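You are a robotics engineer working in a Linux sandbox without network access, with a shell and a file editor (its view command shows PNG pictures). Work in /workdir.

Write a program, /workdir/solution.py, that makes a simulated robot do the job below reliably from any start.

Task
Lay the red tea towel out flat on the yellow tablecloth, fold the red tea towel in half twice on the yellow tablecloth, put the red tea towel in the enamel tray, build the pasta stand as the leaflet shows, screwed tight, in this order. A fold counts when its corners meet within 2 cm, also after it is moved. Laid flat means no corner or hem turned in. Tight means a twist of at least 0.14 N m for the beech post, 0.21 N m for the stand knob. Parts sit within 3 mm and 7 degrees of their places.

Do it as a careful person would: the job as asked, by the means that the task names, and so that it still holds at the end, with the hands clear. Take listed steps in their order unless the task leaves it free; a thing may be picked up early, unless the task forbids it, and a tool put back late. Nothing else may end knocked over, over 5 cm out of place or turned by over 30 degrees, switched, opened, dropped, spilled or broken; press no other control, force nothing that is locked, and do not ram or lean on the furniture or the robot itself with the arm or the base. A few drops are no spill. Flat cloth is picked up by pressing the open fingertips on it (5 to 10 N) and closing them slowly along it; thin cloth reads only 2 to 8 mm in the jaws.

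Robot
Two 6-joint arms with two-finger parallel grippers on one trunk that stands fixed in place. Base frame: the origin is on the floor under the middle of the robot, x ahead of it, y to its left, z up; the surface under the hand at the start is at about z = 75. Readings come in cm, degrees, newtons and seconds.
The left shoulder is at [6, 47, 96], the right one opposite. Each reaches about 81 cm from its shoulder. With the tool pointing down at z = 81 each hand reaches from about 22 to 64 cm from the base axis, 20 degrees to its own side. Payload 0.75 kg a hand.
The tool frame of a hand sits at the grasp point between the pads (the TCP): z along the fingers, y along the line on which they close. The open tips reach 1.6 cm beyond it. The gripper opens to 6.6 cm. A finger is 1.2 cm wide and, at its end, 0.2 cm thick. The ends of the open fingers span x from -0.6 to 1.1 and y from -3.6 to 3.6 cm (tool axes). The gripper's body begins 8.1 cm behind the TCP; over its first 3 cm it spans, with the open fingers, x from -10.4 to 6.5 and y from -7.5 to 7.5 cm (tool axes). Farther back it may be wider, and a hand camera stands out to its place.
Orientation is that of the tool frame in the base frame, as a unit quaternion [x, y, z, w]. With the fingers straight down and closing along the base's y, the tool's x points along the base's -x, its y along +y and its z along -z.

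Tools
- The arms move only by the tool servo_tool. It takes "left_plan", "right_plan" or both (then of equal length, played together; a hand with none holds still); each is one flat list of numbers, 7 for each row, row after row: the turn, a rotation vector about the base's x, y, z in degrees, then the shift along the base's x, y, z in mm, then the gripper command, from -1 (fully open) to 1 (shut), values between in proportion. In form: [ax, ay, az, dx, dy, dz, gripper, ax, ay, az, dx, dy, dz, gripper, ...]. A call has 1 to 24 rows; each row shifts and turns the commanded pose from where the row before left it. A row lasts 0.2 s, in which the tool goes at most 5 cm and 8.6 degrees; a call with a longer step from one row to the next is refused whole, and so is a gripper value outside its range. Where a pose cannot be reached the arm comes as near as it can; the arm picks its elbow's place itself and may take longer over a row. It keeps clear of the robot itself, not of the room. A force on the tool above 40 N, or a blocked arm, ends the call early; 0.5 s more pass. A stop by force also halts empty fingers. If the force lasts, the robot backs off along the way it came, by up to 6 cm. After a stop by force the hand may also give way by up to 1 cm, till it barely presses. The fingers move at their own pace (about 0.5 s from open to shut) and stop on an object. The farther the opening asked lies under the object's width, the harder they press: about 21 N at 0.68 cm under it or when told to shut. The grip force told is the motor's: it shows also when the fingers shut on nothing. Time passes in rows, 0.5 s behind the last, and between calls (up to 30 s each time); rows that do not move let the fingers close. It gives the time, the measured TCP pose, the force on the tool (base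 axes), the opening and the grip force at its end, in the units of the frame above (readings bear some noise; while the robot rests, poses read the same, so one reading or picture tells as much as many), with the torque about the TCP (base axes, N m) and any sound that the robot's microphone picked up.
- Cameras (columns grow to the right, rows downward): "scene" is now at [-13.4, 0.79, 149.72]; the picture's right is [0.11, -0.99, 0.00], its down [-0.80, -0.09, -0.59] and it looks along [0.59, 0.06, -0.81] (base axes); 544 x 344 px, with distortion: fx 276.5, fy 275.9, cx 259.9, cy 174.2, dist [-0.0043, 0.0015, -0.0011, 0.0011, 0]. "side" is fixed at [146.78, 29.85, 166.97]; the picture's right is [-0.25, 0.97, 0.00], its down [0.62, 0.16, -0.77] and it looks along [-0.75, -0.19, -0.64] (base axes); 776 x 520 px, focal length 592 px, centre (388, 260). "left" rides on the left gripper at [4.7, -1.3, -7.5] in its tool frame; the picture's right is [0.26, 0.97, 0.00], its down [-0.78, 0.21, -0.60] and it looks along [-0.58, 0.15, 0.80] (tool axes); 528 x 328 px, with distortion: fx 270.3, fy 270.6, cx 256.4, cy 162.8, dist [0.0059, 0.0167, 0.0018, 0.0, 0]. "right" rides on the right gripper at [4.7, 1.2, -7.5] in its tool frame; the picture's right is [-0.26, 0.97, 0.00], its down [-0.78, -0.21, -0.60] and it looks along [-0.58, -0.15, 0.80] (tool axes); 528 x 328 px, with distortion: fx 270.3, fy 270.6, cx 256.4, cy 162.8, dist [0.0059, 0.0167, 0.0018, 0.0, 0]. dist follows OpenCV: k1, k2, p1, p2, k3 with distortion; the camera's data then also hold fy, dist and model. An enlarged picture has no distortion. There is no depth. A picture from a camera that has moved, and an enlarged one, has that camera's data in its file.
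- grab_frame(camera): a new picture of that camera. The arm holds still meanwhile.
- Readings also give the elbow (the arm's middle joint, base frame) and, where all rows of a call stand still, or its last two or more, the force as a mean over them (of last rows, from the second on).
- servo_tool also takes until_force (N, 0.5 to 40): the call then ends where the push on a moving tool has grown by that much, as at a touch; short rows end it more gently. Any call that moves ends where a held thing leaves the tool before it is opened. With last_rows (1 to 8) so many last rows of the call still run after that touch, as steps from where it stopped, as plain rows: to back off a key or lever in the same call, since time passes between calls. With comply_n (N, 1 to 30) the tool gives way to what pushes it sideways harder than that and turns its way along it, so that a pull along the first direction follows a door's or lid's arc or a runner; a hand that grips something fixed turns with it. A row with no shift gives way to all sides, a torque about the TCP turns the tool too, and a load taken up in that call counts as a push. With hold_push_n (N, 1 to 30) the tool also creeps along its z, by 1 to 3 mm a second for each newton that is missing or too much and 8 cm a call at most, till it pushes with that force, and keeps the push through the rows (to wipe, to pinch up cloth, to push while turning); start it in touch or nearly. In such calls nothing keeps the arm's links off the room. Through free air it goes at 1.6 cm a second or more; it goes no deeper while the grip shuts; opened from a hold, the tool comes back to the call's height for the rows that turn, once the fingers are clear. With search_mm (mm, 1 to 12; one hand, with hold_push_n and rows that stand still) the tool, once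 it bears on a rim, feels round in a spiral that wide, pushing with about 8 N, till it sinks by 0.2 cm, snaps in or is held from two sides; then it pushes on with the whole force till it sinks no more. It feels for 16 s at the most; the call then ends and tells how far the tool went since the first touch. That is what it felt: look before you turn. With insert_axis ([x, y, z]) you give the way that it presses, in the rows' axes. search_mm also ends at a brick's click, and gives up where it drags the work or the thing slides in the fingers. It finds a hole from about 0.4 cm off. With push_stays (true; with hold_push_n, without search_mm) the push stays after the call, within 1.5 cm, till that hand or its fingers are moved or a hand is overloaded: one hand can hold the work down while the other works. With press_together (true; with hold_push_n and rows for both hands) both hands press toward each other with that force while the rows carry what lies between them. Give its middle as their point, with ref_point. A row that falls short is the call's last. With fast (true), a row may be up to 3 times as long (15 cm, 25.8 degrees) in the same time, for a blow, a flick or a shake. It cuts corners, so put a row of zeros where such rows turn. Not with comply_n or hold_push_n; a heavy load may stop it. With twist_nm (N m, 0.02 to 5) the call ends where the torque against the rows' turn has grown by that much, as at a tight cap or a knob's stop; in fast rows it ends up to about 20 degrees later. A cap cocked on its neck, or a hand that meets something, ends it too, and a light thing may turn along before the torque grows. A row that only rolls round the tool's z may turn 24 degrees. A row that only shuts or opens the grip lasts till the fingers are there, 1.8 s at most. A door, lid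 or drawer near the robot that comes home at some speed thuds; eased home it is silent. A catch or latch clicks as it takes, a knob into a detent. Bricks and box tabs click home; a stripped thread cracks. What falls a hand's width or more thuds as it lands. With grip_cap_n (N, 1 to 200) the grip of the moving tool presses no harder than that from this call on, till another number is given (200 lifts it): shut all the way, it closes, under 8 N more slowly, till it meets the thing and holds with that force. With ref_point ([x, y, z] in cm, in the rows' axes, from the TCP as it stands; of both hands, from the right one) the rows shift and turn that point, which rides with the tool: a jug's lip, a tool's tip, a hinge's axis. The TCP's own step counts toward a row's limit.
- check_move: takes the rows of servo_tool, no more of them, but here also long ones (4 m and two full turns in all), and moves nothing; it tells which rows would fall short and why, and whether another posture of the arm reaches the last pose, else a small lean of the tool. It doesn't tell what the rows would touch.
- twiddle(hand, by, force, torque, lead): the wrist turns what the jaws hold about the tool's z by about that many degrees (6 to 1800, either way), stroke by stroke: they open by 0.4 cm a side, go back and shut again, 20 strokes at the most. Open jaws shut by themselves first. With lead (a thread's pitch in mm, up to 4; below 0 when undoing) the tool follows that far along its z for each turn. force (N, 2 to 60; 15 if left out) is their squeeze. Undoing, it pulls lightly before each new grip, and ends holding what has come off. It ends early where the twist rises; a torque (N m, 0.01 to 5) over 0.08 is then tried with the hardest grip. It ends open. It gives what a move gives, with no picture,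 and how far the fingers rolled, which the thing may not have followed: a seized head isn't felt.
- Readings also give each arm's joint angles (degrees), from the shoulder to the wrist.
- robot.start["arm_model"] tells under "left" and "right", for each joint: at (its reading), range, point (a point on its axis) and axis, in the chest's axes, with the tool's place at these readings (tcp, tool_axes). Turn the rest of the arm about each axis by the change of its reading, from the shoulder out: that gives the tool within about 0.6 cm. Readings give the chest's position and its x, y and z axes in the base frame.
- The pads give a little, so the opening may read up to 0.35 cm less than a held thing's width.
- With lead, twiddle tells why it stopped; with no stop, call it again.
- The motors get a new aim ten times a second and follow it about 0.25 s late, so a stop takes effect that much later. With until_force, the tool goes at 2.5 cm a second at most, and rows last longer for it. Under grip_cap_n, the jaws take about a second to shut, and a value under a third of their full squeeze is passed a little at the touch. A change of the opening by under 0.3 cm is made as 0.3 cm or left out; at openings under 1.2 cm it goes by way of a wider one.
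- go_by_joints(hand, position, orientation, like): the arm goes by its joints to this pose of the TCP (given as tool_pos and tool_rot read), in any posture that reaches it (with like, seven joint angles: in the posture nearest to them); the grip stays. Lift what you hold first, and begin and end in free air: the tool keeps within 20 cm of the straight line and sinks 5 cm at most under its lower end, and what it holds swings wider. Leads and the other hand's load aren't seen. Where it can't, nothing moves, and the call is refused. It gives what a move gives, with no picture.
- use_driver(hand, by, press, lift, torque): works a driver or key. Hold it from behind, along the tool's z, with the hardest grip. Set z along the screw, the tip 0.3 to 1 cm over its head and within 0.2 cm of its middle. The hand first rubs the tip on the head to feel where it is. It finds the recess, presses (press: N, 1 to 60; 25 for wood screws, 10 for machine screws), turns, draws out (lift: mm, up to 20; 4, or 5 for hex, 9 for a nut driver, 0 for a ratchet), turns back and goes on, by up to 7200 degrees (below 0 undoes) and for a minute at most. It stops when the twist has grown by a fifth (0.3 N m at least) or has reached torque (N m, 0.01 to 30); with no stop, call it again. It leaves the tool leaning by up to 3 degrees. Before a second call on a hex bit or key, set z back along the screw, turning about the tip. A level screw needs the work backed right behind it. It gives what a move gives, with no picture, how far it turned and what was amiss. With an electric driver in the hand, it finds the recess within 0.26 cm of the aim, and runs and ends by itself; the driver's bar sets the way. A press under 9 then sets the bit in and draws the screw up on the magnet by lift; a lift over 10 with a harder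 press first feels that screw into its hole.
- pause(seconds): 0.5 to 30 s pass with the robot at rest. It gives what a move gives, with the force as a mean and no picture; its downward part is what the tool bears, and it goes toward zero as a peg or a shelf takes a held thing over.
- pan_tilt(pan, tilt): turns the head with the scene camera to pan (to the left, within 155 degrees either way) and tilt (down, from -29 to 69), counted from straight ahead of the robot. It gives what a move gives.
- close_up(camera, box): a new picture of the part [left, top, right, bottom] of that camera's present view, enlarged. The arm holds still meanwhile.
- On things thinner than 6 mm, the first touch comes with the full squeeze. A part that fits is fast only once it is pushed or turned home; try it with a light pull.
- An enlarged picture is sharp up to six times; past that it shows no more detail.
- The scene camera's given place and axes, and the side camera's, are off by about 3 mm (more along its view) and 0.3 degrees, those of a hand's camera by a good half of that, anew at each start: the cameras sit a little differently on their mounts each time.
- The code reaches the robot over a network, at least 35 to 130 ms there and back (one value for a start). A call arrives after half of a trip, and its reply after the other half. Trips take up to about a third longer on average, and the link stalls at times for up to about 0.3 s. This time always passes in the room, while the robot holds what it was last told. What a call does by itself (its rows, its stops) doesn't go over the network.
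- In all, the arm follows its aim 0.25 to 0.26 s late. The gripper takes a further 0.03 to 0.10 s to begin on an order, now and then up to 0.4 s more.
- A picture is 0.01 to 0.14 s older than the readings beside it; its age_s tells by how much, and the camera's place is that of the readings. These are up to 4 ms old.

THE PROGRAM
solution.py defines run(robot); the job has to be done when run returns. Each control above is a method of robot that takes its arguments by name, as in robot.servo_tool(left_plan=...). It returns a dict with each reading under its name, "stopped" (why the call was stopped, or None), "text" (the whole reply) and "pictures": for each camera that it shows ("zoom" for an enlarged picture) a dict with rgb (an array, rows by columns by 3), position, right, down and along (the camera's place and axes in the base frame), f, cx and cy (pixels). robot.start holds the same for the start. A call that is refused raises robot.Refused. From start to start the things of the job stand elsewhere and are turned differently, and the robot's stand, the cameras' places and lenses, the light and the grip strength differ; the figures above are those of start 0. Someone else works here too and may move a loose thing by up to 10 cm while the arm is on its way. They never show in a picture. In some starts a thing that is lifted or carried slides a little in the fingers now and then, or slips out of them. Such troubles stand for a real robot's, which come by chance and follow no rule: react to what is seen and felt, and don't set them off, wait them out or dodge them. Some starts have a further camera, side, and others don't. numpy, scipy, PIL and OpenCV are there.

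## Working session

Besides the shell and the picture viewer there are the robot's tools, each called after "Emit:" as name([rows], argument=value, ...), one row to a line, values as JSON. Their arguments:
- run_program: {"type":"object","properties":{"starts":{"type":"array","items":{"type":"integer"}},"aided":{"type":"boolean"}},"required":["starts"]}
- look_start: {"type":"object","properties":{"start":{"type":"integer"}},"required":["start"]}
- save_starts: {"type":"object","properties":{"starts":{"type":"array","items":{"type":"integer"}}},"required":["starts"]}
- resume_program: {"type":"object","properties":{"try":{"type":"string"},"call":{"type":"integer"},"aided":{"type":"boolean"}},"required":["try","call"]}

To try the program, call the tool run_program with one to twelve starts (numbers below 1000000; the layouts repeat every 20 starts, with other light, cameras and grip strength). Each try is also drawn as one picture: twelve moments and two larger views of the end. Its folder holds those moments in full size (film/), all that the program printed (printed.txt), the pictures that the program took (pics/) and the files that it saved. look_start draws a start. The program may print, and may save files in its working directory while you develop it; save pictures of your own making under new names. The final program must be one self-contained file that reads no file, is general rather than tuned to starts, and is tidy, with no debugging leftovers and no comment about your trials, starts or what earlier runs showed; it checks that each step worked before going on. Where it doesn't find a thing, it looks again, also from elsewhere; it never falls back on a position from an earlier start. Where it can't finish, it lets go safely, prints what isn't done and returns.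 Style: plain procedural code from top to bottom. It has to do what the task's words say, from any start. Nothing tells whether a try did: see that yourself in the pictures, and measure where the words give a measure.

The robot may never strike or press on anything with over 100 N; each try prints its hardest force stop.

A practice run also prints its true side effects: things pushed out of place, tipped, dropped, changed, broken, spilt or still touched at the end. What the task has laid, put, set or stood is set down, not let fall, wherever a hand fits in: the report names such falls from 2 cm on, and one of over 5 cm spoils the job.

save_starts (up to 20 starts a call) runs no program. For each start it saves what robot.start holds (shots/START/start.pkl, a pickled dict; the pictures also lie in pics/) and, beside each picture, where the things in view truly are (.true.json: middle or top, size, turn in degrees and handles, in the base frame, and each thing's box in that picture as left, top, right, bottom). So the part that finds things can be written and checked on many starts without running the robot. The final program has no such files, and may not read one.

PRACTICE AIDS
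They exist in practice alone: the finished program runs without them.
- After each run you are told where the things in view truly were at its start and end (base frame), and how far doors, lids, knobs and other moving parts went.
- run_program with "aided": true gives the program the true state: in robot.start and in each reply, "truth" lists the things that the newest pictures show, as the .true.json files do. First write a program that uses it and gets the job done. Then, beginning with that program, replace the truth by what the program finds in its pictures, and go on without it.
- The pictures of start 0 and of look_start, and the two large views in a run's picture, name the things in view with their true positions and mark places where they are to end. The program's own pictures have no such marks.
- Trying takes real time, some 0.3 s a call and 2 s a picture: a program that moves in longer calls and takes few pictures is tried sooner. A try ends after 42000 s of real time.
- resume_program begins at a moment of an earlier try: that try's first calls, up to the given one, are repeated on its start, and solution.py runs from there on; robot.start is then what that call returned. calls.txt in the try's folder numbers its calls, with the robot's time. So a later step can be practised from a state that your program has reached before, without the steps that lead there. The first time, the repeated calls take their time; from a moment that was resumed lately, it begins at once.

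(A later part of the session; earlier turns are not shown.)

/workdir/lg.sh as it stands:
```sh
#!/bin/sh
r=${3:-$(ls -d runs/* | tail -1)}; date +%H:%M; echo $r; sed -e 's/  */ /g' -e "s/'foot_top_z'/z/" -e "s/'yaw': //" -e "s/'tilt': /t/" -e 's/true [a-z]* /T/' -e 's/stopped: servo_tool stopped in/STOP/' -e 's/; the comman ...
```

```bash
cd /workdir && sed -n 440,870p src/towel.py; cat src/main.py src/t8.py
```

```text
            hem = TOWEL[1] - sides_of(towel["corners"])[3]  # a hem that lies turned under falls out only if the hand takes hold beside it
            take_edge(towel, 4.2 if 3.6 < hem < 6.5 or S["shakes"] == 3 and hem > 2 else 2.2)
        else:
            take_corners(towel)
        fling_out()
        towel = see_towel()
        if not lies_along(towel) and (towel["corners"][2] - towel["corners"][1])[1] > TOWEL[1] - 3:  # a corner that lies folded far in falls out over the edge
            push_out(TOWEL[0])
            draw_up(TOWEL[0] - 9)
            draw_up(TOWEL[0])
            towel = see_towel()
        for k in np.flatnonzero((abs(towel["cut"] - 1.4) < 0.6) & lies_along(towel)):
            pat(towel["corners"][k], unit(inside_corner(towel["corners"], k) - towel["corners"][k]))
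            towel = see_towel()
        need(is_flat(towel, leeway), "the towel does not lie flat")
    S["shakes"], S["stripes"] = 0, {fold: stripes_along(towel, fold) for fold in (1, 2)}
    S["lay flat"] = S.get("lay flat") or is_flat(towel)
    checkpoint('flat')


def slide(corners, goal, turn):
    """Strokes the towel till its far right corner is at goal; the fingers press where that also turns it by about that much."""
    middle, best = corners.mean(0), (np.inf, None)
    inner = np.array([inside_corner(corners, k) for k in range(4)])
    for start in np.linspace(np.linspace(inner[0], inner[1], 17), np.linspace(inner[3], inner[2], 17), 25).reshape(-1, 3):
        end, arm = goal + rot(turn * UP) @ (start - corners[1]), start - middle
        off = np.radians(wrap(bearing(end - start) - bearing(arm)))
        turned = off - 2 * np.arctan(np.tan(off / 2) * np.exp(-norm(end - start) * norm(arm) / (norm(arm) ** 2 + (0.29 * apart(*corners[::2])) ** 2)))
        ahead = ((corners - start) @ unit(end - start)).max()
        cost = abs(np.degrees(turned) - turn) + 0.7 * max(ahead - 12, 0) + 0.05 * ahead + max(apart(start, shoulder("left")) - 55, 0)
        if end[0] > S["edge"] + 2.2 and cost < best[0]:
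            best = cost, [start, end]
    log("slide", turn, best[0], *np.ravel(best[1] or [])[[0, 1, 3, 4]])
    need(best[1], "the towel cannot be slid into place")
    stroke(best[1], np.clip(turn, -35, 35))


def push_out(length):
    """Slides the towel out over the table's edge, a little askew, till the right hand reaches its far edge; returns what is seen of it then."""
    for k in range(8):
        towel = see_towel()
        corners = towel["corners"]
        yaw = bearing(corners[2] - corners[1]) - 90
        centre = shoulder("right") + 2.3 * heading(yaw) + 11 * heading(yaw + 90)
        goal = on_table(0, 0.9)
        goal[0] = min(centre[0] + np.sqrt(max((REACH - 2.3) ** 2 - (goal[1] - centre[1]) ** 2, 0)), S["edge"] + 0.7 * length)
        lying = (goal[0] - S["edge"] + (corners[2, 0] - corners[1, 0]) / 2) / heading(yaw)[0]
        log('out', yaw, goal, lying / length, apart(corners[1], centre))
        if abs(yaw + 3) > 9 or corners[1, 0] > goal[0] + (17 if lying > (0.465 - 0.008 * k) * length else 5):
            slide(corners, on_table(np.clip(corners[1, 0] - S["edge"] - 11, 0.78 * length, length + 2), 0.9), ASKEW - yaw)
        elif corners[1, 0] > goal[0] + 5:
            slide(corners, goal - vec(0.3, 0.3, 0), np.clip(ASKEW - yaw, -4, 0))
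        elif apart(corners[1], centre) > REACH - 1.3 or corners[1, 1] < S["board"] - 0.7:
            stroke(inside_corner(corners, 1) + np.outer((0, apart(goal, corners[1]) + 0.5), unit(goal - corners[1])))
        else:
            return towel
    raise Failed("the towel is not where both hands reach it")


def sides_at(towel, back):
    """Where the towel's right and left side are, that far from its far edge."""
    corners, outline = towel["corners"], towel["outline"]
    v = unit(corners[2] - corners[1])
    across = outline[abs((outline - corners[1]) @ np.cross(UP, v) - back) < 1]
    right = (across - corners[1:3].mean(0)) @ v < 0
    need(right.any() and not right.all(), "the towel's sides are not to be seen")
    return np.array([across[right].mean(0), across[~right].mean(0)])


def take_far_edge(towel, length, layers):
    """Both hands gather the far edge at its ends and draw the near end up onto the table by it.

    Returns the span between the hands, and how far from the towel's side the left one holds it.
    """
    corners = towel["corners"]
    v = unit(corners[2] - corners[1])
    inward = np.cross(UP, v)
    pair = corners[1] + np.outer((sides_at(towel, 3) - corners[1]) @ v + vec(INSET, -2 * INSET), v)
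    pair = np.array([edge_at(towel["outline"], point, inward) - 0.1 * inward for point in pair])
    log('planned', pair[:, :2].ravel())
    gather(dict(right=(pair[0], inward), left=(pair[1], inward)), layers, False, BITE[layers], LEAD[layers], exact=True)
    hs('shut'); peek(layers == 2)
    unjam(*((HANDS,) if layers == 1 else (["left"], 0.95, 1)))
    span, moved = min(apart(*pair), (tips("left") - tips("right")) @ v + 0.3), 0
    if layers == 2:
        moved = step_aside("left", inward)
        follow(lines({hand: [(pose(hand)[0] + 0.5 * UP, pose(hand)[1])] for hand in HANDS}, 0.13))
        hs('bear'); peek(True)
    hs('pinched'); tw('pinched'); log('lean', angle(pose('right')[1][:, 2], -UP))
    S["twist"] = dict.fromkeys(HANDS, 0)
    pair = level_pair(0, INSET + 1.2, span - moved)
    both([raised(both_tips(), 0.5, 1.5), raised(both_tips(), 2, 5), raised(pair, 0.85 * length - 1.8, 0.2 * length + 5.4)], 1.2, True)
    both([raised(pair, length / 2 + 6, 0.32 * length)], 1.2)
    S['span'] = span; checkpoint('drawn%d' % layers)
    return span - moved, 2 * INSET + moved


def near_corners():
    """The corners of the end that trails from the hands."""
    outline = towel_in(see_table())["outline"]
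    return np.array([outline[outline @ way < (outline @ way).min() + 0.15].mean(0) - 0.2 * way for way in (heading(40), heading(-45))])


def lower_half(pair):
    """How far the towel's near edge and its crease lie ahead of two places, or None."""
    m, v = table_map(see_table()), unit(pair[1] - pair[0])
    u, beside = np.cross(v, UP), np.arange(-2, apart(*pair) + 3, 0.3)
    found = []
    for ahead, beyond in ((np.arange(4, -7, -0.1), ~m["towel"]), (np.arange(8, 25, 0.1), m["bare"])):
        grid = cells(pair[0] + beside[:, None, None] * v + ahead[:, None] * u)[..., ::-1]
        towel, beyond = (sample(mask.astype(np.float32), grid) > 0.5 for mask in (m["towel"], beyond))
        rows, steps = np.nonzero(towel[:, :-18] & towel[:, 10:-8] & ~towel[:, 11:-7] & beyond[:, 14:-4] & beyond[:, 18:])
        if len(rows) < 12:
            return None
        line = least_squares(lambda c: np.polyval(c, beside[rows]) - ahead[steps + 10], (0, 0), loss="soft_l1", f_scale=0.2).x
        found.append(np.polyval(line, (0, apart(*pair))))
    return found


def swing(pair, length, radii, tilt, inward):
    """Carries the held edge down an arc about the middle of the towel, whose near edge is at pair; the left hand keeps that far inward."""
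    v = unit(pair[1] - pair[0])
    arc = [(length / 2 - radii * heading(a)[0], np.maximum((radii - 0.8) * heading(a)[1], 1.6)) for a in (85, 62, 40, 20, 0)]
    both([raised(pair + np.outer(along, np.cross(v, UP)) - np.outer((0, inward), v), 0, height) for along, height in arc], 1.2, True, tilt)


def swing_over(near, span, inset, length, tilt, spare, within, beyond=0.0):
    """Lays the held edge over the end that trails from it, anew with a wider or narrower swing till the crease is at half the length.

    A wider swing of the left hand would also roll up the right side along the diagonal, unless it keeps inward.
    A folded right side looks short enough while its crease still lies flat; one more swing, wider there by beyond, rolls that up.
    """
    hs('drawn'); tw('drawn'); errs('drawn'); log('near', near[:, :2].ravel(), 'span', span)
    v = unit(near[1] - near[0])
    pair, u = near[1] - np.outer(inset + vec(span, 0), v), np.cross(v, UP)
    radii, drawn, excess, inward = length / 2 - 6.4 + 0.4 * spare, both_tips(), np.zeros(2), 0.0
    for _ in range(8):
        if excess.min() < -0.6:
            both([drawn], 1.2)
        swing(pair, length, radii, tilt, inward)
        edge, crease = lower_half(pair) or (np.zeros(2), length / 2 - spare)
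        pair = pair + np.outer(edge, u)
        excess = crease + spare - edge - length / 2
        log('SWING', radii, 'edge', edge, 'excess', excess, 'along', (both_tips() - pair) @ u, inward)
        excess = 0.85 * excess + 0.15 * excess[::-1]
        wider = np.clip(length / 2 - (both_tips() - pair) @ u + np.minimum(excess, np.maximum(0.6, excess - 0.6)), length / 2 - 7.5, length / 2 - 2)
        even = (excess > -0.55) & (excess < within)
        if even.all():
            break
        by, radii = (wider - radii) * ~even, np.where(even, radii, wider)
        inward = np.clip(inward + 0.58 * by[1] - np.clip(excess[0] + 0.1, -0.8, 0.4), 0, 2.2)
    if beyond and excess[0] > -0.2:
        swing(pair, length, vec(max(wider[0] + beyond, length / 2 - 5), radii[1] - 0.1), tilt, inward)
    hs('low'); tw('low')
    let_go(*HANDS, width=3.2)


def brush_off():
    """Takes the open hands away toward the robot, which tips over what stands up between their fingers."""
    carry({hand: [fingertips(hand, tips(hand) - back * heading(0), height, yaw_of(hand), 9) for back, height in ((0.5, 2.8), (4.5, 3.8))] for hand in HANDS}, 1.2, rest=0)


def turn_out_hem(back):
    """The edge that was held lies rolled up; it unrolls when both hands slide the folded towel out over the table's edge and back."""
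    for _ in range(4):
        towel = see_towel()
        errs('released'); checkpoint('released')
        corners, sides = towel["corners"], sides_at(towel, 3.5)
        pair = sides + np.outer((2.3, -0.13 * apart(*sides)), unit(sides[1] - sides[0]))
        if apart(pair[0], shoulder("right")) < REACH + 10.8:
            break
        stroke(inside_corner(corners, 0) + np.array([ORIGIN, on_table(0.8, 1.2) - corners[0]]))
    hover({hand: fingertips(hand, point, 0.7, 90) for hand, point in zip(("right", "left"), pair)})
    bear({hand: still([0] * 5) for hand in HANDS}, 4, push_stays=True)
    errs('pressed')
    while posture("right", *fingertips("right", on_table(back + 0.5, 3.8), 0.4, 90, 0)) is None and back > 10:
        back -= 0.5
    for x in (1.3, back):
        rub(dict(zip(("right", "left"), level_pair(x, 3.8, apart(*pair) + 0.7))), 90, 0)
        hs('slid'); tw('slid')
    rise(HANDS, TABLE + 5, rest=0)


def measured(*size, within=2.5):
    """The corners of the towel, which has to have that length and width; it is drawn up first if it hangs over the table's edge."""
    corners = see_towel()["corners"]
    if corners[::3, 0].min() < S["edge"] + 0.3 and sides_of(corners)[::2].min() < size[0] - 2:
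        draw_up(size[0])
        corners = see_towel()["corners"]
    log('sides', sides_of(corners)); errs('now')
    need(abs(sides_of(corners) - np.tile(size, 2)).max() < within, "the towel does not lie evenly")
    return corners


def fold_once():
    """Lays the towel's far half over its near one."""
    length, width = TOWEL
    measured(length, width)
    span, inset = take_far_edge(push_out(length), length, 1)
    swing_over(near_corners(), span - 0.4, inset + 0.3, length, -20, SPARE[1], (0.45, 0.25))


def fold_again():
    """Folds the doubled towel in half; the outer layer has the longer way round the crease."""
    length, width = TOWEL[1], TOWEL[0] / 2
    measured(length, width, within=3)
    span, inset = take_far_edge(push_out(length), length, 2)
    near = near_corners()
    creep = np.clip((width + 0.6 - apart(*near)) / 2, 0.3, 1.1)  # the upper half creeps away from the open side when the towel is moved
    swing_over(near, span, inset - creep, length, 9, SPARE[2], (0.55, 0.5), 0.65)
    brush_off()


def turn_round():
    """Drags the once folded towel round by the left end of its crease, till its right side faces the robot."""
    corners = measured(TOWEL[0] / 2, TOWEL[1], within=4.5)
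    stroke([inside_corner(corners, 2), *(on_table(*at) for at in TURN)], -60)


def pat(corner, inward):
    """Wipes open and presses down a corner that a grip has left curled up."""
    yaw, top = bearing(corner - shoulder("left")), corner[2] - TABLE
    travel({"left": fingertips("left", corner + 4.5 * inward, top + 3, yaw, 0)}, TABLE + 8, opening=0, rest=0)
    for way in (((4.5, 0.7), (2.5, 0.3)), ((2.3, 1.0), (1.4, 0.3))):
        carry({"left": [fingertips("left", corner + at * inward, top + height, yaw, 0) for at, height in way]}, 1.0, 0)
        bear({"left": still([0] * 3)}, 3)
        hs('pat')
    rise(["left"], TABLE + 5, rest=0)
    errs('PATTED')


def from_above(point, yaw):
    """A picture of the left hand's camera from straight over point, looking on toward yaw."""
    R = tool(yaw, -22)
    travel({"left": (drawn_in("left", point + 30 * UP - R @ S["mount"]["left"]["eye"], R, 2), R)}, TABLE + 8, opening=OPEN, rest=3)
    return look("left")


def see_layers(corner, inward, beside, fold):
    """Looks at a corner of the folded towel; returns the corner, how far the top layer ends short of it, and how much more than half the length lies under that."""
    half, yaw = TOWEL[fold - 1] / 2, closing_along(inward, corner, "left")
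    m = table_map(from_above(corner + 2 * beside + (half - 5) * inward - 7 * heading(yaw), yaw), TABLE + 0.3)
    outline = places(largest(m["towel"]))
    edge = edge_at(outline, edge_at(outline, corner + 3.5 * inward, beside) + 3 * beside, inward)
    over = apart(edge, edge_at(outline, edge, -inward)) - half
    least = max(2 * over - 2.4 if fold == 1 else over - 0.5, -0.6)
    short = (np.angle(stripes_at(m, edge, inward, 4.2) / S["stripes"][fold]) / (2 * np.pi) * STRIPE - least) % STRIPE + least
    return edge - 3 * beside, short, over


def jog(edge, way, short):
    """One finger pins what shows beyond the top layer at that point of the edge, and the other draws the top layer up to it."""
    inset, wide, slope = max(0.42, short - 1.6), 5.0, 5
    by = min(short - inset + 0.7, 2.3)
    R = rot(slope * np.cross(way, UP)) @ tool(closing_along(way, edge, "left"))
    p = edge + (inset + wide / 2 + 0.15) * way - R @ FINGERTIP
    travel({"left": (p - 1.5 * way + 4.5 * UP, R)}, TABLE + 8, opening=wide)
    p = p + edge_off("left", edge, way) * way
    for height in (2.5, 0.6):
        reach({"left": (p + height * UP, R)}, 0.3, 1.5)
    hs('down')
    press({"left": slope * np.sign(R[:, 1] @ way)}, 6)
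    hs('pressed'); peek(True)
    S["grip"]["left"] = wide - by
    bear({"left": sum((row((ORIGIN, LEVEL), (-by / 8 * way, LEVEL), wide - by * k / 4) for k in range(1, 5)), [])}, 6)
    peek(True)
    shift("left", 2.5 * UP + 0.6 * way, rest=0)


def even_up(k, crease, fold):
    """Makes the layers meet at the towel's corner k, which lies across that fold from the corner crease; tells whether they do."""
    corners = see_towel()["corners"]
    beside = unit(corners[crease - 2] - corners[k])
    inward = np.cross(beside, UP) * np.sign(np.cross(beside, UP) @ (corners[crease] - corners[k]))
    corner, short, over = see_layers(corners[k], inward, beside, fold)
    for _ in range(2):
        if short > 1.15 - 0.25 * fold:
            jog(corner + 4 * beside, unit(inward - 0.4 * (fold - 1) * beside), short)
            errs('JOGGED')
        pat(corner + 0.4 * inward + 0.4 * fold * UP, unit(inward + beside))
        corner, short, over = see_layers(corner, inward, beside, fold)
        if short < 0.9:
            break
    return short < 1.9 and over < 1.3


def see_packet():
    """The corners of the twice folded towel."""
    towel = see_towel()
    size = np.sort(cv2.minAreaRect(towel["outline"][:, :2].astype(np.float32))[1])
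    log('packet', size); errs('now')
    need(abs(size - np.sort(TOWEL) / 2 - 0.5).max() < 3, "the towel is not folded evenly")
    return towel["corners"]


def side_in(m, low, high):
    """Where between low and high a map shows the table's left side."""
    return step_in(m, np.float32(~m["bare"]), 1, ((S["edge"] + 3, low), (S["edge"] + 18, min(high, AREA[1][1] - 1)))) + 0.1


def find_side(m):
    """Where the table ends on the left, judged by a map and then more exactly from beside the left hand's fingertips."""
    rough = side_in(m, S["board"] + 55, np.inf)
    travel({"left": fingertips("left", vec(S["edge"] + 8.8, rough - 2, TABLE), 3, 60)}, TABLE + 8, opening=OPEN, rest=3)
    side = side_in(table_map(look("left"), TABLE), rough - 2.4, rough + 2.4)
    log('SIDE', rough, side)
    return side


def slide_to_side():
    """Slides the folded towel to the table's left side till its four corners stand out over it; returns where to take them, and how it is turned."""
    for _ in range(4):
        m = table_map(from_above(on_table(-2, 48.5) + 6 * UP, 20), TABLE)
        side = S["side"] = S.get("side") or find_side(m)
        x, y, _ = places(np.dstack(np.indices(m["towel"].shape))).transpose(2, 0, 1)
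        within = (x > S["edge"] + 1) & (y < side - 1.5)
        if (m["towel"] & within).sum() * CELL ** 2 < 150:
            m = see_towel()["map"]
        outline = largest(m["towel"] & within)
        need(len(outline) > 100, "the towel is not to be seen")
        S["towel"], (tip, yaw) = places(outline), open_corner(m, filled(outline, within))
        start, end = tip - PINNED * heading(yaw + DIAGONAL), vec(S["edge"] + 8.8, side - 1.4, TABLE)
        log('overhang', side, 'tip', tip, 'yaw', yaw, end - start); tw('seen')
        if start[1] > end[1] - 2.5:
            return vec(tip[0] + 0.8, side + 0.7, TABLE - 0.1), yaw
        stroke(np.linspace(start, end, 3), np.clip(68 - yaw, -apart(start, end), apart(start, end)), 1.5)
    raise Failed("the towel's corners do not stand out over the table's side")


def take_stack(point):
    """The left hand takes the four corners by their faces, one finger under them, and lifts the towel till it hangs from them."""
    for yaw in range(20, 70, 2):
        R = rot(-75 * heading(yaw)) @ tool(yaw)
        if posture("left", point + vec(0, 1.2, -1.2) - R @ FINGERTIP, R) is not None:
            break
    rolled, before = R @ rot(-14 * UP), vec(-6, 1.5, 0)
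    travel({"left": (point + before - rolled @ FINGERTIP, rolled)}, TABLE + 16, opening=OPEN)
    log('yaw', yaw); hs('before'); peek(True); tw('before')
    reach({"left": (point - rolled @ FINGERTIP, rolled)}, 0.3, 1.2)
    hs('round'); peek(True); tw('round')
    grip("left", 0, grip_cap_n=SQUEEZE)
    if grip("left", 0) < 0.15:
        let_go("left", width=OPEN)
        shift("left", before)
        raise Failed("the hand did not get hold of the towel's corners")
    hs('clamped'); peek(True); errs('CLAMPED')
    path = [(point + vec(0, -back, up), rot(dip * heading(10)) @ R) for back, up, dip in ((0, 3, 10), (2, 9, 48), (7, 25, 48))]
    need(carry({"left": [(p - R @ FINGERTIP, R) for p, R in path]}, 1.5), "the towel slipped from the hand")
    hs('hangs'); errs('HANGS'); tw('hangs')


def lay_in_tray():
    """Lifts the folded towel by its corners and lays it down trailing along the tray's diagonal."""
    tray = see_tray()
    point, turned = slide_to_side()
    take_stack(point)
    middle, yaw = tray_in(see_table()) or tray
    log('tray', middle, yaw)
    held, R, back = tips("left"), pose("left")[1], -heading(yaw + DIAGONAL)
    R = rot(min(yaw - turned - 2, 42) * UP) @ rot(max(angle(R[:, 2], -UP) - 40, 0) * unit(np.cross(UP, R[:, 2]))) @ R
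    start, end = at_height(middle + 13.5 * back, held[2]), middle - 7.2 * back + (0.8 + angle(R[:, 2], -UP) / 20) * UP
    for way in ([start], [at_height(start, TABLE + 21.5), (start + end) / 2 - 1.5 * UP], [end]):
        need(carry({"left": [(p - R @ FINGERTIP, R) for p in way]}, 1.2, rest=3), "the towel slipped from the hand")
        hs('carried'); errs('CARRIED'); tw('carried')
    let_go("left", width=2.4)
    shift("left", -5 * R[:, 2], step=1.0)
    sz('in', middle, 13); errs('IN'); tw('in')


def in_tray():
    middle, yaw = see_tray()
    outline = places(largest(table_map(see_table(), TABLE + 1)["checks"]))
    log('in tray', abs((outline - middle) @ rot(yaw * UP)).max(0))
    return len(outline) and (abs((outline - middle) @ rot(yaw * UP))[:, :2] < vec(*TRAY) / 2 + 1.8).all()


def fold_and_stow():
    """Does the towel's steps, with the tray slid aside; tells whether the corners meet, which only the last pass may leave undone."""
    leeway, last = 0.5 * S["failures"], S["failures"] == PASSES - 1
    attempt(move_tray, (on_table(31.5, TOWEL[1] + 10.5 + TRAY[0] / 2), 90))
    attempt(lay_flat, leeway, tries=8)
    attempt(fold_once)
    attempt(turn_out_hem, 14.5)
    checkpoint('fold1')
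    attempt(turn_round)
    checkpoint('turned')
    even = attempt(even_up, 3, 0, 1) and attempt(even_up, 2, 1, 1)
    need(even or last, "the corners do not meet after the first fold")
    checkpoint('even1')
    attempt(fold_again)
    attempt(turn_out_hem, 16.5)
    checkpoint('fold2')
    see_packet()
    even = attempt(even_up, 3, 2, 2) and even
    need(even or last, "the corners do not meet after the second fold")
    checkpoint('even2')
    attempt(lay_in_tray)
    checkpoint('in')
    need(in_tray(), "the towel is not in the tray")
    return even


def make_room():
    """Finds the free part of the tablecloth; if the right hand could not work there, pushes the board with the stand's parts a little aside."""
    see_towel()
    S["edge"], S["board"] = free_area(table_map(see_table(), TABLE))
    log('edge', S["edge"], S["board"])
    first, goal = S["board"], max(S["board"] - 3.9, shoulder("right")[1] + 59)
    for _ in range(3 * (first > goal + 1.5)):
        if S["board"] > goal + 0.7:
            stroke([on_table(22, 2.2), on_table(22, goal - S["board"] + 0.4)])
            let_down()
            S["board"] = free_area(table_map(see_table(), TABLE))[1]
            log('board', S["board"])
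    if S["board"] != first:
        survey()


def tidy_towel():
    attempt(make_room)
    try:
        even = attempt(fold_and_stow, tries=PASSES)
    finally:
        if "home" in S:
            attempt(move_tray, S["home"], tries=5)
    checkpoint('towel'); errs('END')
    need(in_tray(), "the towel has not stayed in the tray")
    need(even, "the towel is in the tray, but its corners do not meet")
    need(S["lay flat"], "the towel is folded and in the tray, but a corner was turned in when it was laid out")


# ---------------------------------------------------------------- the job

def get_ready():
    """Finds the stand's parts, and learns from looking at them where each arm truly is."""
    mount_cameras(S["robot"].start)
    survey()
    for hand in HANDS:
        calibrate(hand, VIEWS[hand])
        log(hand, S['errors'][hand])
        park(hand)
    checkpoint('cal')


def give_up():
    """Sets down what the hands hold, and takes them clear."""
    for hand in HANDS:
        try:
            if S["grip"][hand] < S["opening"][hand] - 0.08 and tips(hand)[2] > TABLE + 2 and S["held"].get(hand, [""])[0] != "stand":
                shift(hand, (TABLE + 2 - tips(hand)[2]) * UP, until_force=12)
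            let_go(hand, width=OPEN)
            park(hand, height=min(pose(hand)[0][2] + 6, TABLE + 40))
        except Failed as problem:
            print(f"The {hand} hand stays where it is: {problem}.")


def run(robot):
    setup(robot)
    steps = {get_ready: "finding the things", tidy_towel: "laying the towel flat, folding it twice and putting it in the tray", build_stand: "building the pasta stand"}
    for step, what in list(steps.items()):
        try:
            step()
            del steps[step]
        except Failed as problem:
            log('FAILED', problem); checkpoint('failed')
            print(f"Gave up {what}, because {problem}.")
            give_up()
        if get_ready in steps:
            break
    print(f"Not done: {'; '.join(steps.values())}." if steps else "The folded towel is in the tray and the pasta stand is built.")
LIMIT = 4800
K = START % 20
def quiet(f):
    def g(*a, **k):
        try: return f(*a, **k)
        except (KeyError, TypeError, IndexError): pass
    return g
errs, tp = quiet(errs), quiet(tp)
_see_layers = see_layers
@quiet
def log_overlap(c, short, over, inward, beside, fold):
    log('layers %d short %4.1f over %4.1f' % (fold, short, over))
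    t = tc(); t = t[np.sort(np.argsort(np.linalg.norm(t - c, axis=1))[:2 * fold])]
    if fold == 1: t = t[np.argsort(t[:, 2])]
    log('OVERLAP %d short %4.1f over %4.1f' % (fold, short, over), 'in', ((t - c) @ inward).round(1), 'side', ((t - c) @ beside).round(1), 'z', (t - c)[:, 2].round(1), 'W%.1f' % max(norm(a - b) for a in t for b in t))
def see_layers(corner, inward, beside, fold):
    r = _see_layers(corner, inward, beside, fold)
    log_overlap(*r, inward, beside, fold)
    return r
LIMIT = 1900
def build_stand(): pass
PASSES = 1
```

```bash
cd /workdir && grep -nE "flat\?|FAILED|retry|again|hem|ROPE|checkpoint" runs/167_start392/printed.txt | head -40; ls runs/167_start392 | grep -v '^cp_' | head -20; ls runs/167_start392/pics | grep png | head -80 | tr '\n' ' '; cat tmp/vv.py lr.sh
```

```text
1:Trying again: the towel does not lie flat.
2:Trying again: the towel does not lie flat.
3:Trying again: the right arm does not reach [31.0, 20.0, 77.0].
4:Trying again: the towel does not lie flat.
5:Trying again: the towel does not lie flat.
6:Trying again: the towel does not lie flat.
calls.txt
film
film.png
log.txt
moves.pkl
pic_0004_scene.pkl
pic_0005_scene.pkl
pic_0006_scene.pkl
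pic_0007_scene.pkl
pic_0008_scene.pkl
pic_0009_scene.pkl
pic_0010_scene.pkl
pic_0011_scene.pkl
pic_0012_scene.pkl
pic_0014_left.pkl
pic_0016_left.pkl
pic_0018_left.pkl
pic_0020_left.pkl
pic_0022_left.pkl
pic_0024_left.pkl
000_left.png 000_right.png 000_scene.png 000_side.png 003_scene.png 004_zoom.png 005_zoom.png 006_zoom.png 007_zoom.png 008_zoom.png 009_zoom.png 010_zoom.png 011_zoom.png 012_zoom.png 015_left.png 017_left.png 020_left.png 022_left.png 025_left.png 027_left.png 030_left.png 036_right.png 039_right.png 041_right.png 044_right.png 048_right.png 052_right.png 056_right.png 060_zoom.png 061_zoom.png 062_zoom.png 065_zoom.png 074_zoom.png 075_zoom.png 076_zoom.png 078_zoom.png 085_zoom.png 088_zoom.png 116_zoom.png 118_zoom.png 126_zoom.png 127_zoom.png 128_zoom.png 131_zoom.png 152_zoom.png 154_zoom.png 162_zoom.png 163_zoom.png 164_zoom.png 166_zoom.png 185_zoom.png 186_zoom.png 189_zoom.png 196_zoom.png 199_zoom.png 223_zoom.png 225_zoom.png 233_zoom.png 241_zoom.png 242_zoom.png 245_zoom.png 257_zoom.png 262_zoom.png 265_zoom.png 275_zoom.png 281_zoom.png 283_zoom.png 299_zoom.png 301_zoom.png 309_zoom.png 310_zoom.png 311_zoom.png 313_zoom.png 320_zoom.png 322_zoom.png 329_zoom.png 331_zoom.png 355_zoom.png 357_zoom.png 364_zoom.png # vv.py COLS W run:pattern ... : raw pictures of several runs
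import sys,pickle,glob,numpy as np,cv2,os
os.path.exists("/workdir/tmp/m.png") and os.remove("/workdir/tmp/m.png")
cols,W=int(sys.argv[1]),int(sys.argv[2]);ims=[]
for a in sys.argv[3:]:
    r,n,*sl=a.split(':',2);fs=sorted(glob.glob(f'/workdir/runs/{r}*/pic_*{n}.pkl'))
    for f in eval(f"fs[{sl[0]}]") if sl else fs:
        p=pickle.load(open(f,'rb'));p=p['rgb'] if isinstance(p,dict) else p
        im=cv2.resize(np.ascontiguousarray(p[...,::-1]).astype(np.uint8),(W,int(W*.64)),interpolation=cv2.INTER_AREA);cv2.putText(im,r+' '+os.path.basename(f)[4:-4],(4,14),0,.5,(255,0,0));ims.append(im)
while len(ims)%cols: ims.append(ims[0]*0)
cv2.imwrite('/workdir/tmp/m.png',np.vstack([np.hstack(ims[i:i+cols]) for i in range(0,len(ims),cols)]))
#!/bin/sh
# lr.sh RUN_startK from to [exclude] [width]
./lg.sh "${4:-zzzz}" ${5:-170} runs/$1 | awk -F'[# ]' -v a=$2 -v b=$3 '$2+0>=a && $2+0<=b' | sed 's/^[0-9]*#//'
```

```bash
cd /workdir && grep -nE "flat\?|FAILED|Trying|seen|ROPE|hang" runs/167_start392/log.txt | cut -c1-230 | head -70; ls runs/167_start392 | grep pic_ | tr '\n' ' '
```

```text
4:[94#48 134] seen 24.9 16.6 75.1 | 59.7 22.8 75.1 | 55.2 36.6 75.1 | 24.3 30.1 75.1 | open 0.51 top 78.6 seen (24.2 16.3) (61.1 21.1) (54.3 36.3) (23.0 32.6)
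11:[112#60 161] seen 24.9 16.6 75.1 | 59.7 22.8 75.1 | 55.2 36.6 75.1 | 24.3 30.1 75.1 | open 0.51 top 78.6 seen (24.2 16.3) (61.0 21.2) (54.4 36.2) (22.9 32.7)
12:[112#60 161] flat? [ 0.84 11.56  6.29 11.58] [0.37 0.77 0.33 0.53] 0.5
13:[112#61 161] seen 24.9 16.6 75.1 | 59.7 22.8 75.1 | 55.2 36.6 75.1 | 24.3 30.1 75.1 | open 0.51 top 78.6 seen (24.2 16.3) (61.2 21.1) (54.4 36.2) (23.0 32.7)
17:[126#69 187] seen 25.2 14.7 75.1 | 59.7 22.8 75.1 | 55.3 36.6 75.1 | 24.3 30.1 75.1 | open 0.55 top 78.6 seen (24.9 14.3) (60.7 21.2) (54.7 36.0) (22.8 32.7)
33:[162#90 357]     hang left [ 24.5  30.2 112. ] t0.37 o0.36 F[-2.6  0.2 -4.9] right [ 25.4  14.5 112.3] t-19.55 o0.27 F[ 3.3 14.8  4.2]
34:[162#90 357] hang 26.7 13.1 111.7 | 25.6 12.8 81.0 | 29.4 35.6 80.8 | 25.4 35.0 112.9 | open 0.08 top 115.4 
35:[171#94 387] seen 21.6 13.7 68.4 | 53.2 12.6 75.1 | 52.4 40.5 75.1 | 20.5 37.0 70.0 | open 0.83 top 77.1 seen (21.2 13.3) (52.0 12.4) (50.8 40.1) (21.0 35.3)
40:[186#103 421] seen 26.6 13.2 75.1 | 64.6 12.2 75.1 | 64.0 40.0 75.1 | 27.6 38.5 76.0 | open 0.98 top 77.3 seen (26.5 12.9) (63.5 12.0) (62.4 39.8) (26.8 37.0)
41:[186#103 421] flat? [0.96 0.17 2.33 3.88] [0.11 0.21 0.21 0.35] 0.9
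43:[186#104 422] seen 26.6 13.2 75.1 | 64.6 12.2 75.1 | 64.0 40.0 75.1 | 27.6 38.5 76.0 | open 0.98 top 77.3 seen (26.5 12.8) (63.5 12.0) (62.3 39.8) (26.9 37.0)
44:[186#104 422] flat? [0.96 0.2  2.49 3.82] [0.07 0.21 0.2  0.27] 0.9
45:[186#105 423] seen 26.6 13.2 75.1 | 64.6 12.2 75.1 | 64.0 40.0 75.1 | 27.6 38.5 76.0 | open 0.98 top 77.3 seen (26.5 12.8) (63.5 12.0) (62.4 39.8) (26.9 37.0)
59:[215#121 527]     hang left [ 24.2  33.2 112.5] t0.12 o0.31 F[ 3.5 -3.4  2.3] right [ 25.2  14.6 112. ] t-14.52 o0.23 F[ 4.  13.1  4.4]
60:[215#121 527] hang 26.3 14.7 111.7 | 25.9 11.9 80.6 | 28.3 35.9 79.0 | 24.1 38.5 113.9 | open 0.08 top 115.3 
61:[224#125 557] seen 22.2 15.6 68.0 | 52.5 11.4 75.1 | 54.6 38.9 75.1 | 20.0 40.0 70.3 | open 0.9 top 76.3 seen (21.1 14.4) (51.7 11.1) (52.8 38.8) (21.2 39.2)
66:[240#134 593] seen 25.4 14.8 75.1 | 63.1 11.2 75.1 | 65.2 38.5 75.1 | 27.6 40.8 75.1 | open 1.0 top 76.8 seen (25.2 14.4) (62.4 11.0) (63.4 38.5) (29.2 40.0)
67:[240#134 593] flat? [0.67 0.46 3.72 2.08] [0.   0.44 0.1  0.01] 0.93
69:[240#135 594] seen 25.4 14.8 75.1 | 63.1 11.2 75.1 | 65.2 38.5 75.1 | 27.6 40.8 75.1 | open 1.0 top 76.8 seen (25.1 14.4) (62.4 11.0) (63.4 38.4) (29.0 40.0)
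70:[240#135 594] flat? [0.57 0.54 3.57 2.1 ] [0.12 0.42 0.02 0.03] 0.93
71:[240#136 595] seen 25.4 14.8 75.1 | 63.1 11.2 75.1 | 65.2 38.5 75.1 | 27.6 40.8 75.1 | open 1.0 top 76.8 seen (25.1 14.4) (62.4 11.0) (63.4 38.5) (29.2 40.0)
88:[276#155 745] seen 28.3 16.1 75.1 | 62.2 11.3 75.1 | 64.3 39.0 75.1 | 30.4 42.1 75.1 | open 0.91 top 77.6 seen (31.1 14.2) (61.5 11.0) (62.6 38.9) (29.3 40.5)
89:[276#155 745] flat? [7.46 0.16 4.68 1.63] [0.07 0.48 0.07 0.13] 0.85
90:[276#156 745] seen 28.3 16.1 75.1 | 62.2 11.3 75.1 | 64.3 39.0 75.1 | 30.4 42.1 75.1 | open 0.91 top 77.6 seen (31.1 14.2) (61.5 11.0) (62.6 38.9) (29.3 40.6)
95:[291#165 778] seen 23.7 17.4 75.1 | 56.9 11.4 75.1 | 60.5 36.4 75.1 | 29.8 41.6 75.1 | open 0.86 top 78.5 seen (24.0 14.3) (55.8 11.1) (58.8 36.4) (29.0 40.7)
113:[325#185 913]     hang left [ 24.2  38.1 112.5] t-0.11 o0.27 F[ 4.  -2.8  4.2] right [ 25.2  14.6 111.9] t-13.93 o0.29 F[ 3.8 13.6  4.5]
114:[325#185 913] hang 24.3 16.6 109.8 | 26.9 17.1 83.1 | 28.9 42.0 86.8 | 24.1 39.8 105.7 | open 0.1 top 114.2 
115:[333#189 938] seen 20.9 17.1 66.6 | 50.9 16.1 75.1 | 47.9 43.8 75.1 | 26.5 39.9 75.1 | open 0.82 top 75.7 seen (20.9 13.8) (50.1 16.1) (46.1 43.4) (20.7 40.2)
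119:[349#198 968] seen 24.6 14.7 76.4 | 61.9 15.6 75.1 | 59.7 43.4 75.1 | 26.0 40.6 75.1 | open 0.98 top 76.8 seen (23.4 13.3) (61.1 15.4) (57.9 43.2) (23.7 39.5)
124:[364#206 993] seen 24.2 13.9 76.0 | 61.9 15.6 75.1 | 59.7 43.4 75.1 | 26.0 40.6 75.1 | open 0.98 top 76.8 seen (23.6 13.0) (61.1 15.4) (57.9 43.2) (23.7 39.5)
125:[364#206 993] flat? [0.46 0.03 3.67 1.57] [0.69 0.32 0.23 0.14] 0.91
127:[364#207 994] seen 24.2 13.9 76.0 | 61.9 15.6 75.1 | 59.7 43.4 75.1 | 26.0 40.6 75.1 | open 0.98 top 76.8 seen (23.6 13.1) (61.1 15.4) (57.9 43.2) (23.7 39.5)
128:[364#207 994] flat? [0.47 0.02 3.56 1.57] [0.64 0.32 0.25 0.14] 0.91
138:[391#220 1080] seen 43.6 19.8 77.8 | 31.5 12.1 75.1 | 38.5 25.4 75.1 | 62.6 34.2 79.0 | open 0.42 top 80.0 seen (30.4 12.0) (54.1 23.5) (64.4 35.0) (35.6 30.4)
139:[391#220 1080] ROPE 38.69 [ 3.1 -0.4  0. ]
142:[407#225 1137] seen 39.3 22.4 78.7 | 25.1 12.3 75.3 | 39.3 20.6 75.1 | 59.7 34.4 78.6 | open 0.41 top 79.4 seen (24.4 12.2) (43.8 14.8) (61.2 34.8) (36.4 29.4)
143:[407#225 1137] ROPE 40.46 [-1.1 -1.8  0. ]
152:[442#242 1304] seen 25.2 40.2 75.8 | 43.4 13.4 81.6 | 29.7 20.2 75.4 | 47.2 48.5 77.6 | open 0.48 top 83.1 seen (32.7 17.7) (47.7 15.3) (48.8 50.2) (23.6 39.7)
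162:[468#255 1419]     hang left [ 24.6  28.5 112.1] t0.46 o0.25 F[ 0.4 -3.2  2.9] right [ 25.2  14.5 112.2] t-15.34 o0.29 F[ 0.2  3.9 -3.2]
163:[468#255 1419] hang 22.5 11.1 79.9 | 26.1 14.8 112.7 | 25.7 29.8 113.4 | 17.9 33.0 80.2 | open 0.13 top 114.2 
164:[477#259 1439] seen 53.8 13.8 75.3 | 21.0 13.9 73.6 | 19.9 31.9 74.2 | 47.1 36.4 75.9 | open 0.6 top 79.1 seen (21.2 16.6) (51.5 13.8) (46.3 37.0) (21.0 32.5)
169:[493#268 1476] seen 64.7 12.7 75.1 | 31.1 16.9 75.1 | 32.6 32.0 76.1 | 58.6 35.5 76.2 | open 0.57 top 78.2 seen (33.1 16.2) (64.2 12.2) (58.4 35.2) (32.2 33.4)
170:[493#268 1476] flat? [ 6.67  4.33 11.78 10.77] [0.18 0.37 9.   0.36] 0.54
172:[493#269 1476] seen 64.7 12.7 75.1 | 31.1 16.9 75.1 | 32.6 32.0 76.1 | 58.6 35.5 76.2 | open 0.57 top 78.2 seen (32.9 16.1) (64.2 12.2) (58.4 35.2) (32.2 33.4)
173:[493#269 1476] flat? [ 6.52  4.32 11.78 10.72] [0.14 0.37 9.   0.36] 0.54
174:[493#270 1477] seen 64.7 12.7 75.1 | 31.1 16.9 75.1 | 32.6 32.0 76.1 | 58.6 35.5 76.2 | open 0.57 top 78.2 seen (33.1 16.2) (64.2 12.2) (58.6 35.0) (32.2 33.5)
179:[508#279 1510] seen 57.3 11.8 76.1 | 23.0 14.7 75.1 | 27.5 29.8 76.1 | 55.5 35.2 76.1 | open 0.59 top 79.4 seen (22.9 12.1) (56.7 10.9) (55.3 36.2) (27.8 32.0)
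183:[520#287 1532] seen 57.3 11.8 76.1 | 23.3 14.8 75.1 | 29.0 30.6 76.0 | 55.5 35.2 76.1 | open 0.59 top 79.3 seen (24.1 15.1) (56.9 10.8) (55.2 36.1) (28.6 33.6)
200:[554#308 1642]     hang left [ 24.4  27.8 112.1] t0.90 o0.23 F[-2.7  0.7 -5.1] right [ 25.1  14.4 112.4] t-16.02 o0.36 F[ 4.  14.5  4.3]
201:[554#308 1642] hang 25.5 11.2 84.3 | 24.4 9.2 111.4 | 24.4 26.6 115.2 | 22.0 28.9 80.1 | open 0.11 top 116.9 
202:[563#312 1664] seen 47.2 12.2 75.6 | 21.3 14.1 69.5 | 22.1 27.6 69.4 | 52.0 31.8 75.1 | open 0.53 top 78.6 seen (21.2 15.6) (45.9 11.2) (52.5 32.0) (21.4 31.2)
206:[578#320 1693] seen 59.8 11.8 75.6 | 24.7 15.2 75.1 | 24.8 26.9 75.2 | 60.9 30.1 75.1 | open 0.61 top 78.1 seen (26.7 11.8) (58.9 10.7) (61.2 30.1) (24.2 30.2)
212:[593#328 1717] seen 59.4 11.8 75.7 | 24.1 14.8 75.1 | 24.5 26.6 75.1 | 60.6 30.1 75.1 | open 0.63 top 78.0 seen (26.0 11.0) (58.3 10.5) (60.4 30.1) (23.8 29.7)
213:[593#328 1717] flat? [5.75 8.35 1.4  9.17] [1.04 0.89 0.15 0.5 ] 0.58
215:[593#329 1717] seen 59.4 11.8 75.7 | 24.1 14.8 75.1 | 24.5 26.6 75.1 | 60.6 30.1 75.1 | open 0.63 top 78.0 seen (26.1 11.0) (58.3 10.5) (60.3 30.1) (23.7 29.7)
216:[593#329 1717] flat? [5.79 8.37 1.42 9.18] [0.97 0.83 0.16 0.56] 0.58
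217:[593#330 1718] seen 59.4 11.8 75.7 | 24.1 14.8 75.1 | 24.5 26.6 75.1 | 60.6 30.1 75.1 | open 0.63 top 78.0 seen (26.0 10.9) (58.3 10.5) (60.3 30.0) (23.7 29.6)
222:[608#339 1748] seen 59.0 12.2 75.6 | 23.6 15.9 75.1 | 22.9 28.1 75.1 | 60.2 30.1 75.1 | open 0.68 top 77.9 seen (23.4 16.8) (58.1 11.1) (60.4 30.3) (22.3 32.1)
226:[621#347 1769] seen 61.6 11.7 76.3 | 26.2 16.6 75.1 | 26.1 27.6 75.1 | 63.1 29.4 75.1 | open 0.66 top 77.8 seen (26.9 15.0) (61.2 10.8) (63.4 29.6) (25.4 31.7)
231:[635#356 1795] seen 61.0 11.8 76.2 | 25.0 14.7 75.1 | 24.9 26.1 75.1 | 61.8 29.9 75.1 | open 0.65 top 77.8 seen (25.9 12.9) (60.4 10.9) (61.4 30.0) (24.2 30.0)
245:[664#372 1890]     hang left [ 24.5  27.8 112. ] t0.33 o0.3 F[-2.9  0.8 -4.2] right [ 25.4  14.5 112.3] t-16.34 o0.35 F[ 3.3 14.4  4.4]
246:[664#372 1890] hang 25.2 12.9 80.6 | 26.4 14.1 111.8 | 25.4 27.1 111.9 | 21.5 28.1 80.1 | open 0.1 top 115.0 
pic_0004_scene.pkl pic_0005_scene.pkl pic_0006_scene.pkl pic_0007_scene.pkl pic_0008_scene.pkl pic_0009_scene.pkl pic_0010_scene.pkl pic_0011_scene.pkl pic_0012_scene.pkl pic_0014_left.pkl pic_0016_left.pkl pic_0018_left.pkl pic_0020_left.pkl pic_0022_left.pkl pic_0024_left.pkl pic_0026_left.pkl pic_0030_right.pkl pic_0032_right.pkl pic_0034_right.pkl pic_0036_right.pkl pic_0039_right.pkl pic_0042_right.pkl pic_0045_right.pkl pic_0048_scene.pkl pic_0049_scene.pkl pic_0050_scene.pkl pic_0052_scene.pkl pic_0059_scene.pkl pic_0060_scene.pkl pic_0061_scene.pkl pic_0063_scene.pkl pic_0069_scene.pkl pic_0071_scene.pkl pic_0094_scene.pkl pic_0096_scene.pkl pic_0103_scene.pkl pic_0104_scene.pkl pic_0105_scene.pkl pic_0107_scene.pkl pic_0125_scene.pkl pic_0127_scene.pkl pic_0134_scene.pkl pic_0135_scene.pkl pic_0136_scene.pkl pic_0138_scene.pkl pic_0155_scene.pkl pic_0156_scene.pkl pic_0158_scene.pkl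 pic_0165_scene.pkl pic_0167_scene.pkl pic_0189_scene.pkl pic_0191_scene.pkl pic_0198_scene.pkl pic_0206_scene.pkl pic_0207_scene.pkl pic_0209_scene.pkl pic_0220_scene.pkl pic_0225_scene.pkl pic_0227_scene.pkl pic_0237_diag_s.pkl pic_0242_scene.pkl pic_0244_scene.pkl pic_0259_scene.pkl pic_0261_scene.pkl pic_0268_scene.pkl pic_0269_scene.pkl pic_0270_scene.pkl pic_0272_scene.pkl pic_0279_scene.pkl pic_0281_scene.pkl pic_0287_scene.pkl pic_0289_scene.pkl pic_0312_scene.pkl pic_0314_scene.pkl pic_0320_scene.pkl pic_0328_scene.pkl pic_0329_scene.pkl pic_0330_scene.pkl pic_0332_scene.pkl pic_0339_scene.pkl pic_0341_scene.pkl pic_0347_scene.pkl pic_0349_scene.pkl pic_0356_scene.pkl pic_0358_scene.pkl 
```

```bash
cd /workdir && python3 tmp/vv.py 2 700 167_start392:0103_scene 167_start392:0134_scene 167_start392:0206_scene 167_start392:0155_scene
```

```text
(no output)
```

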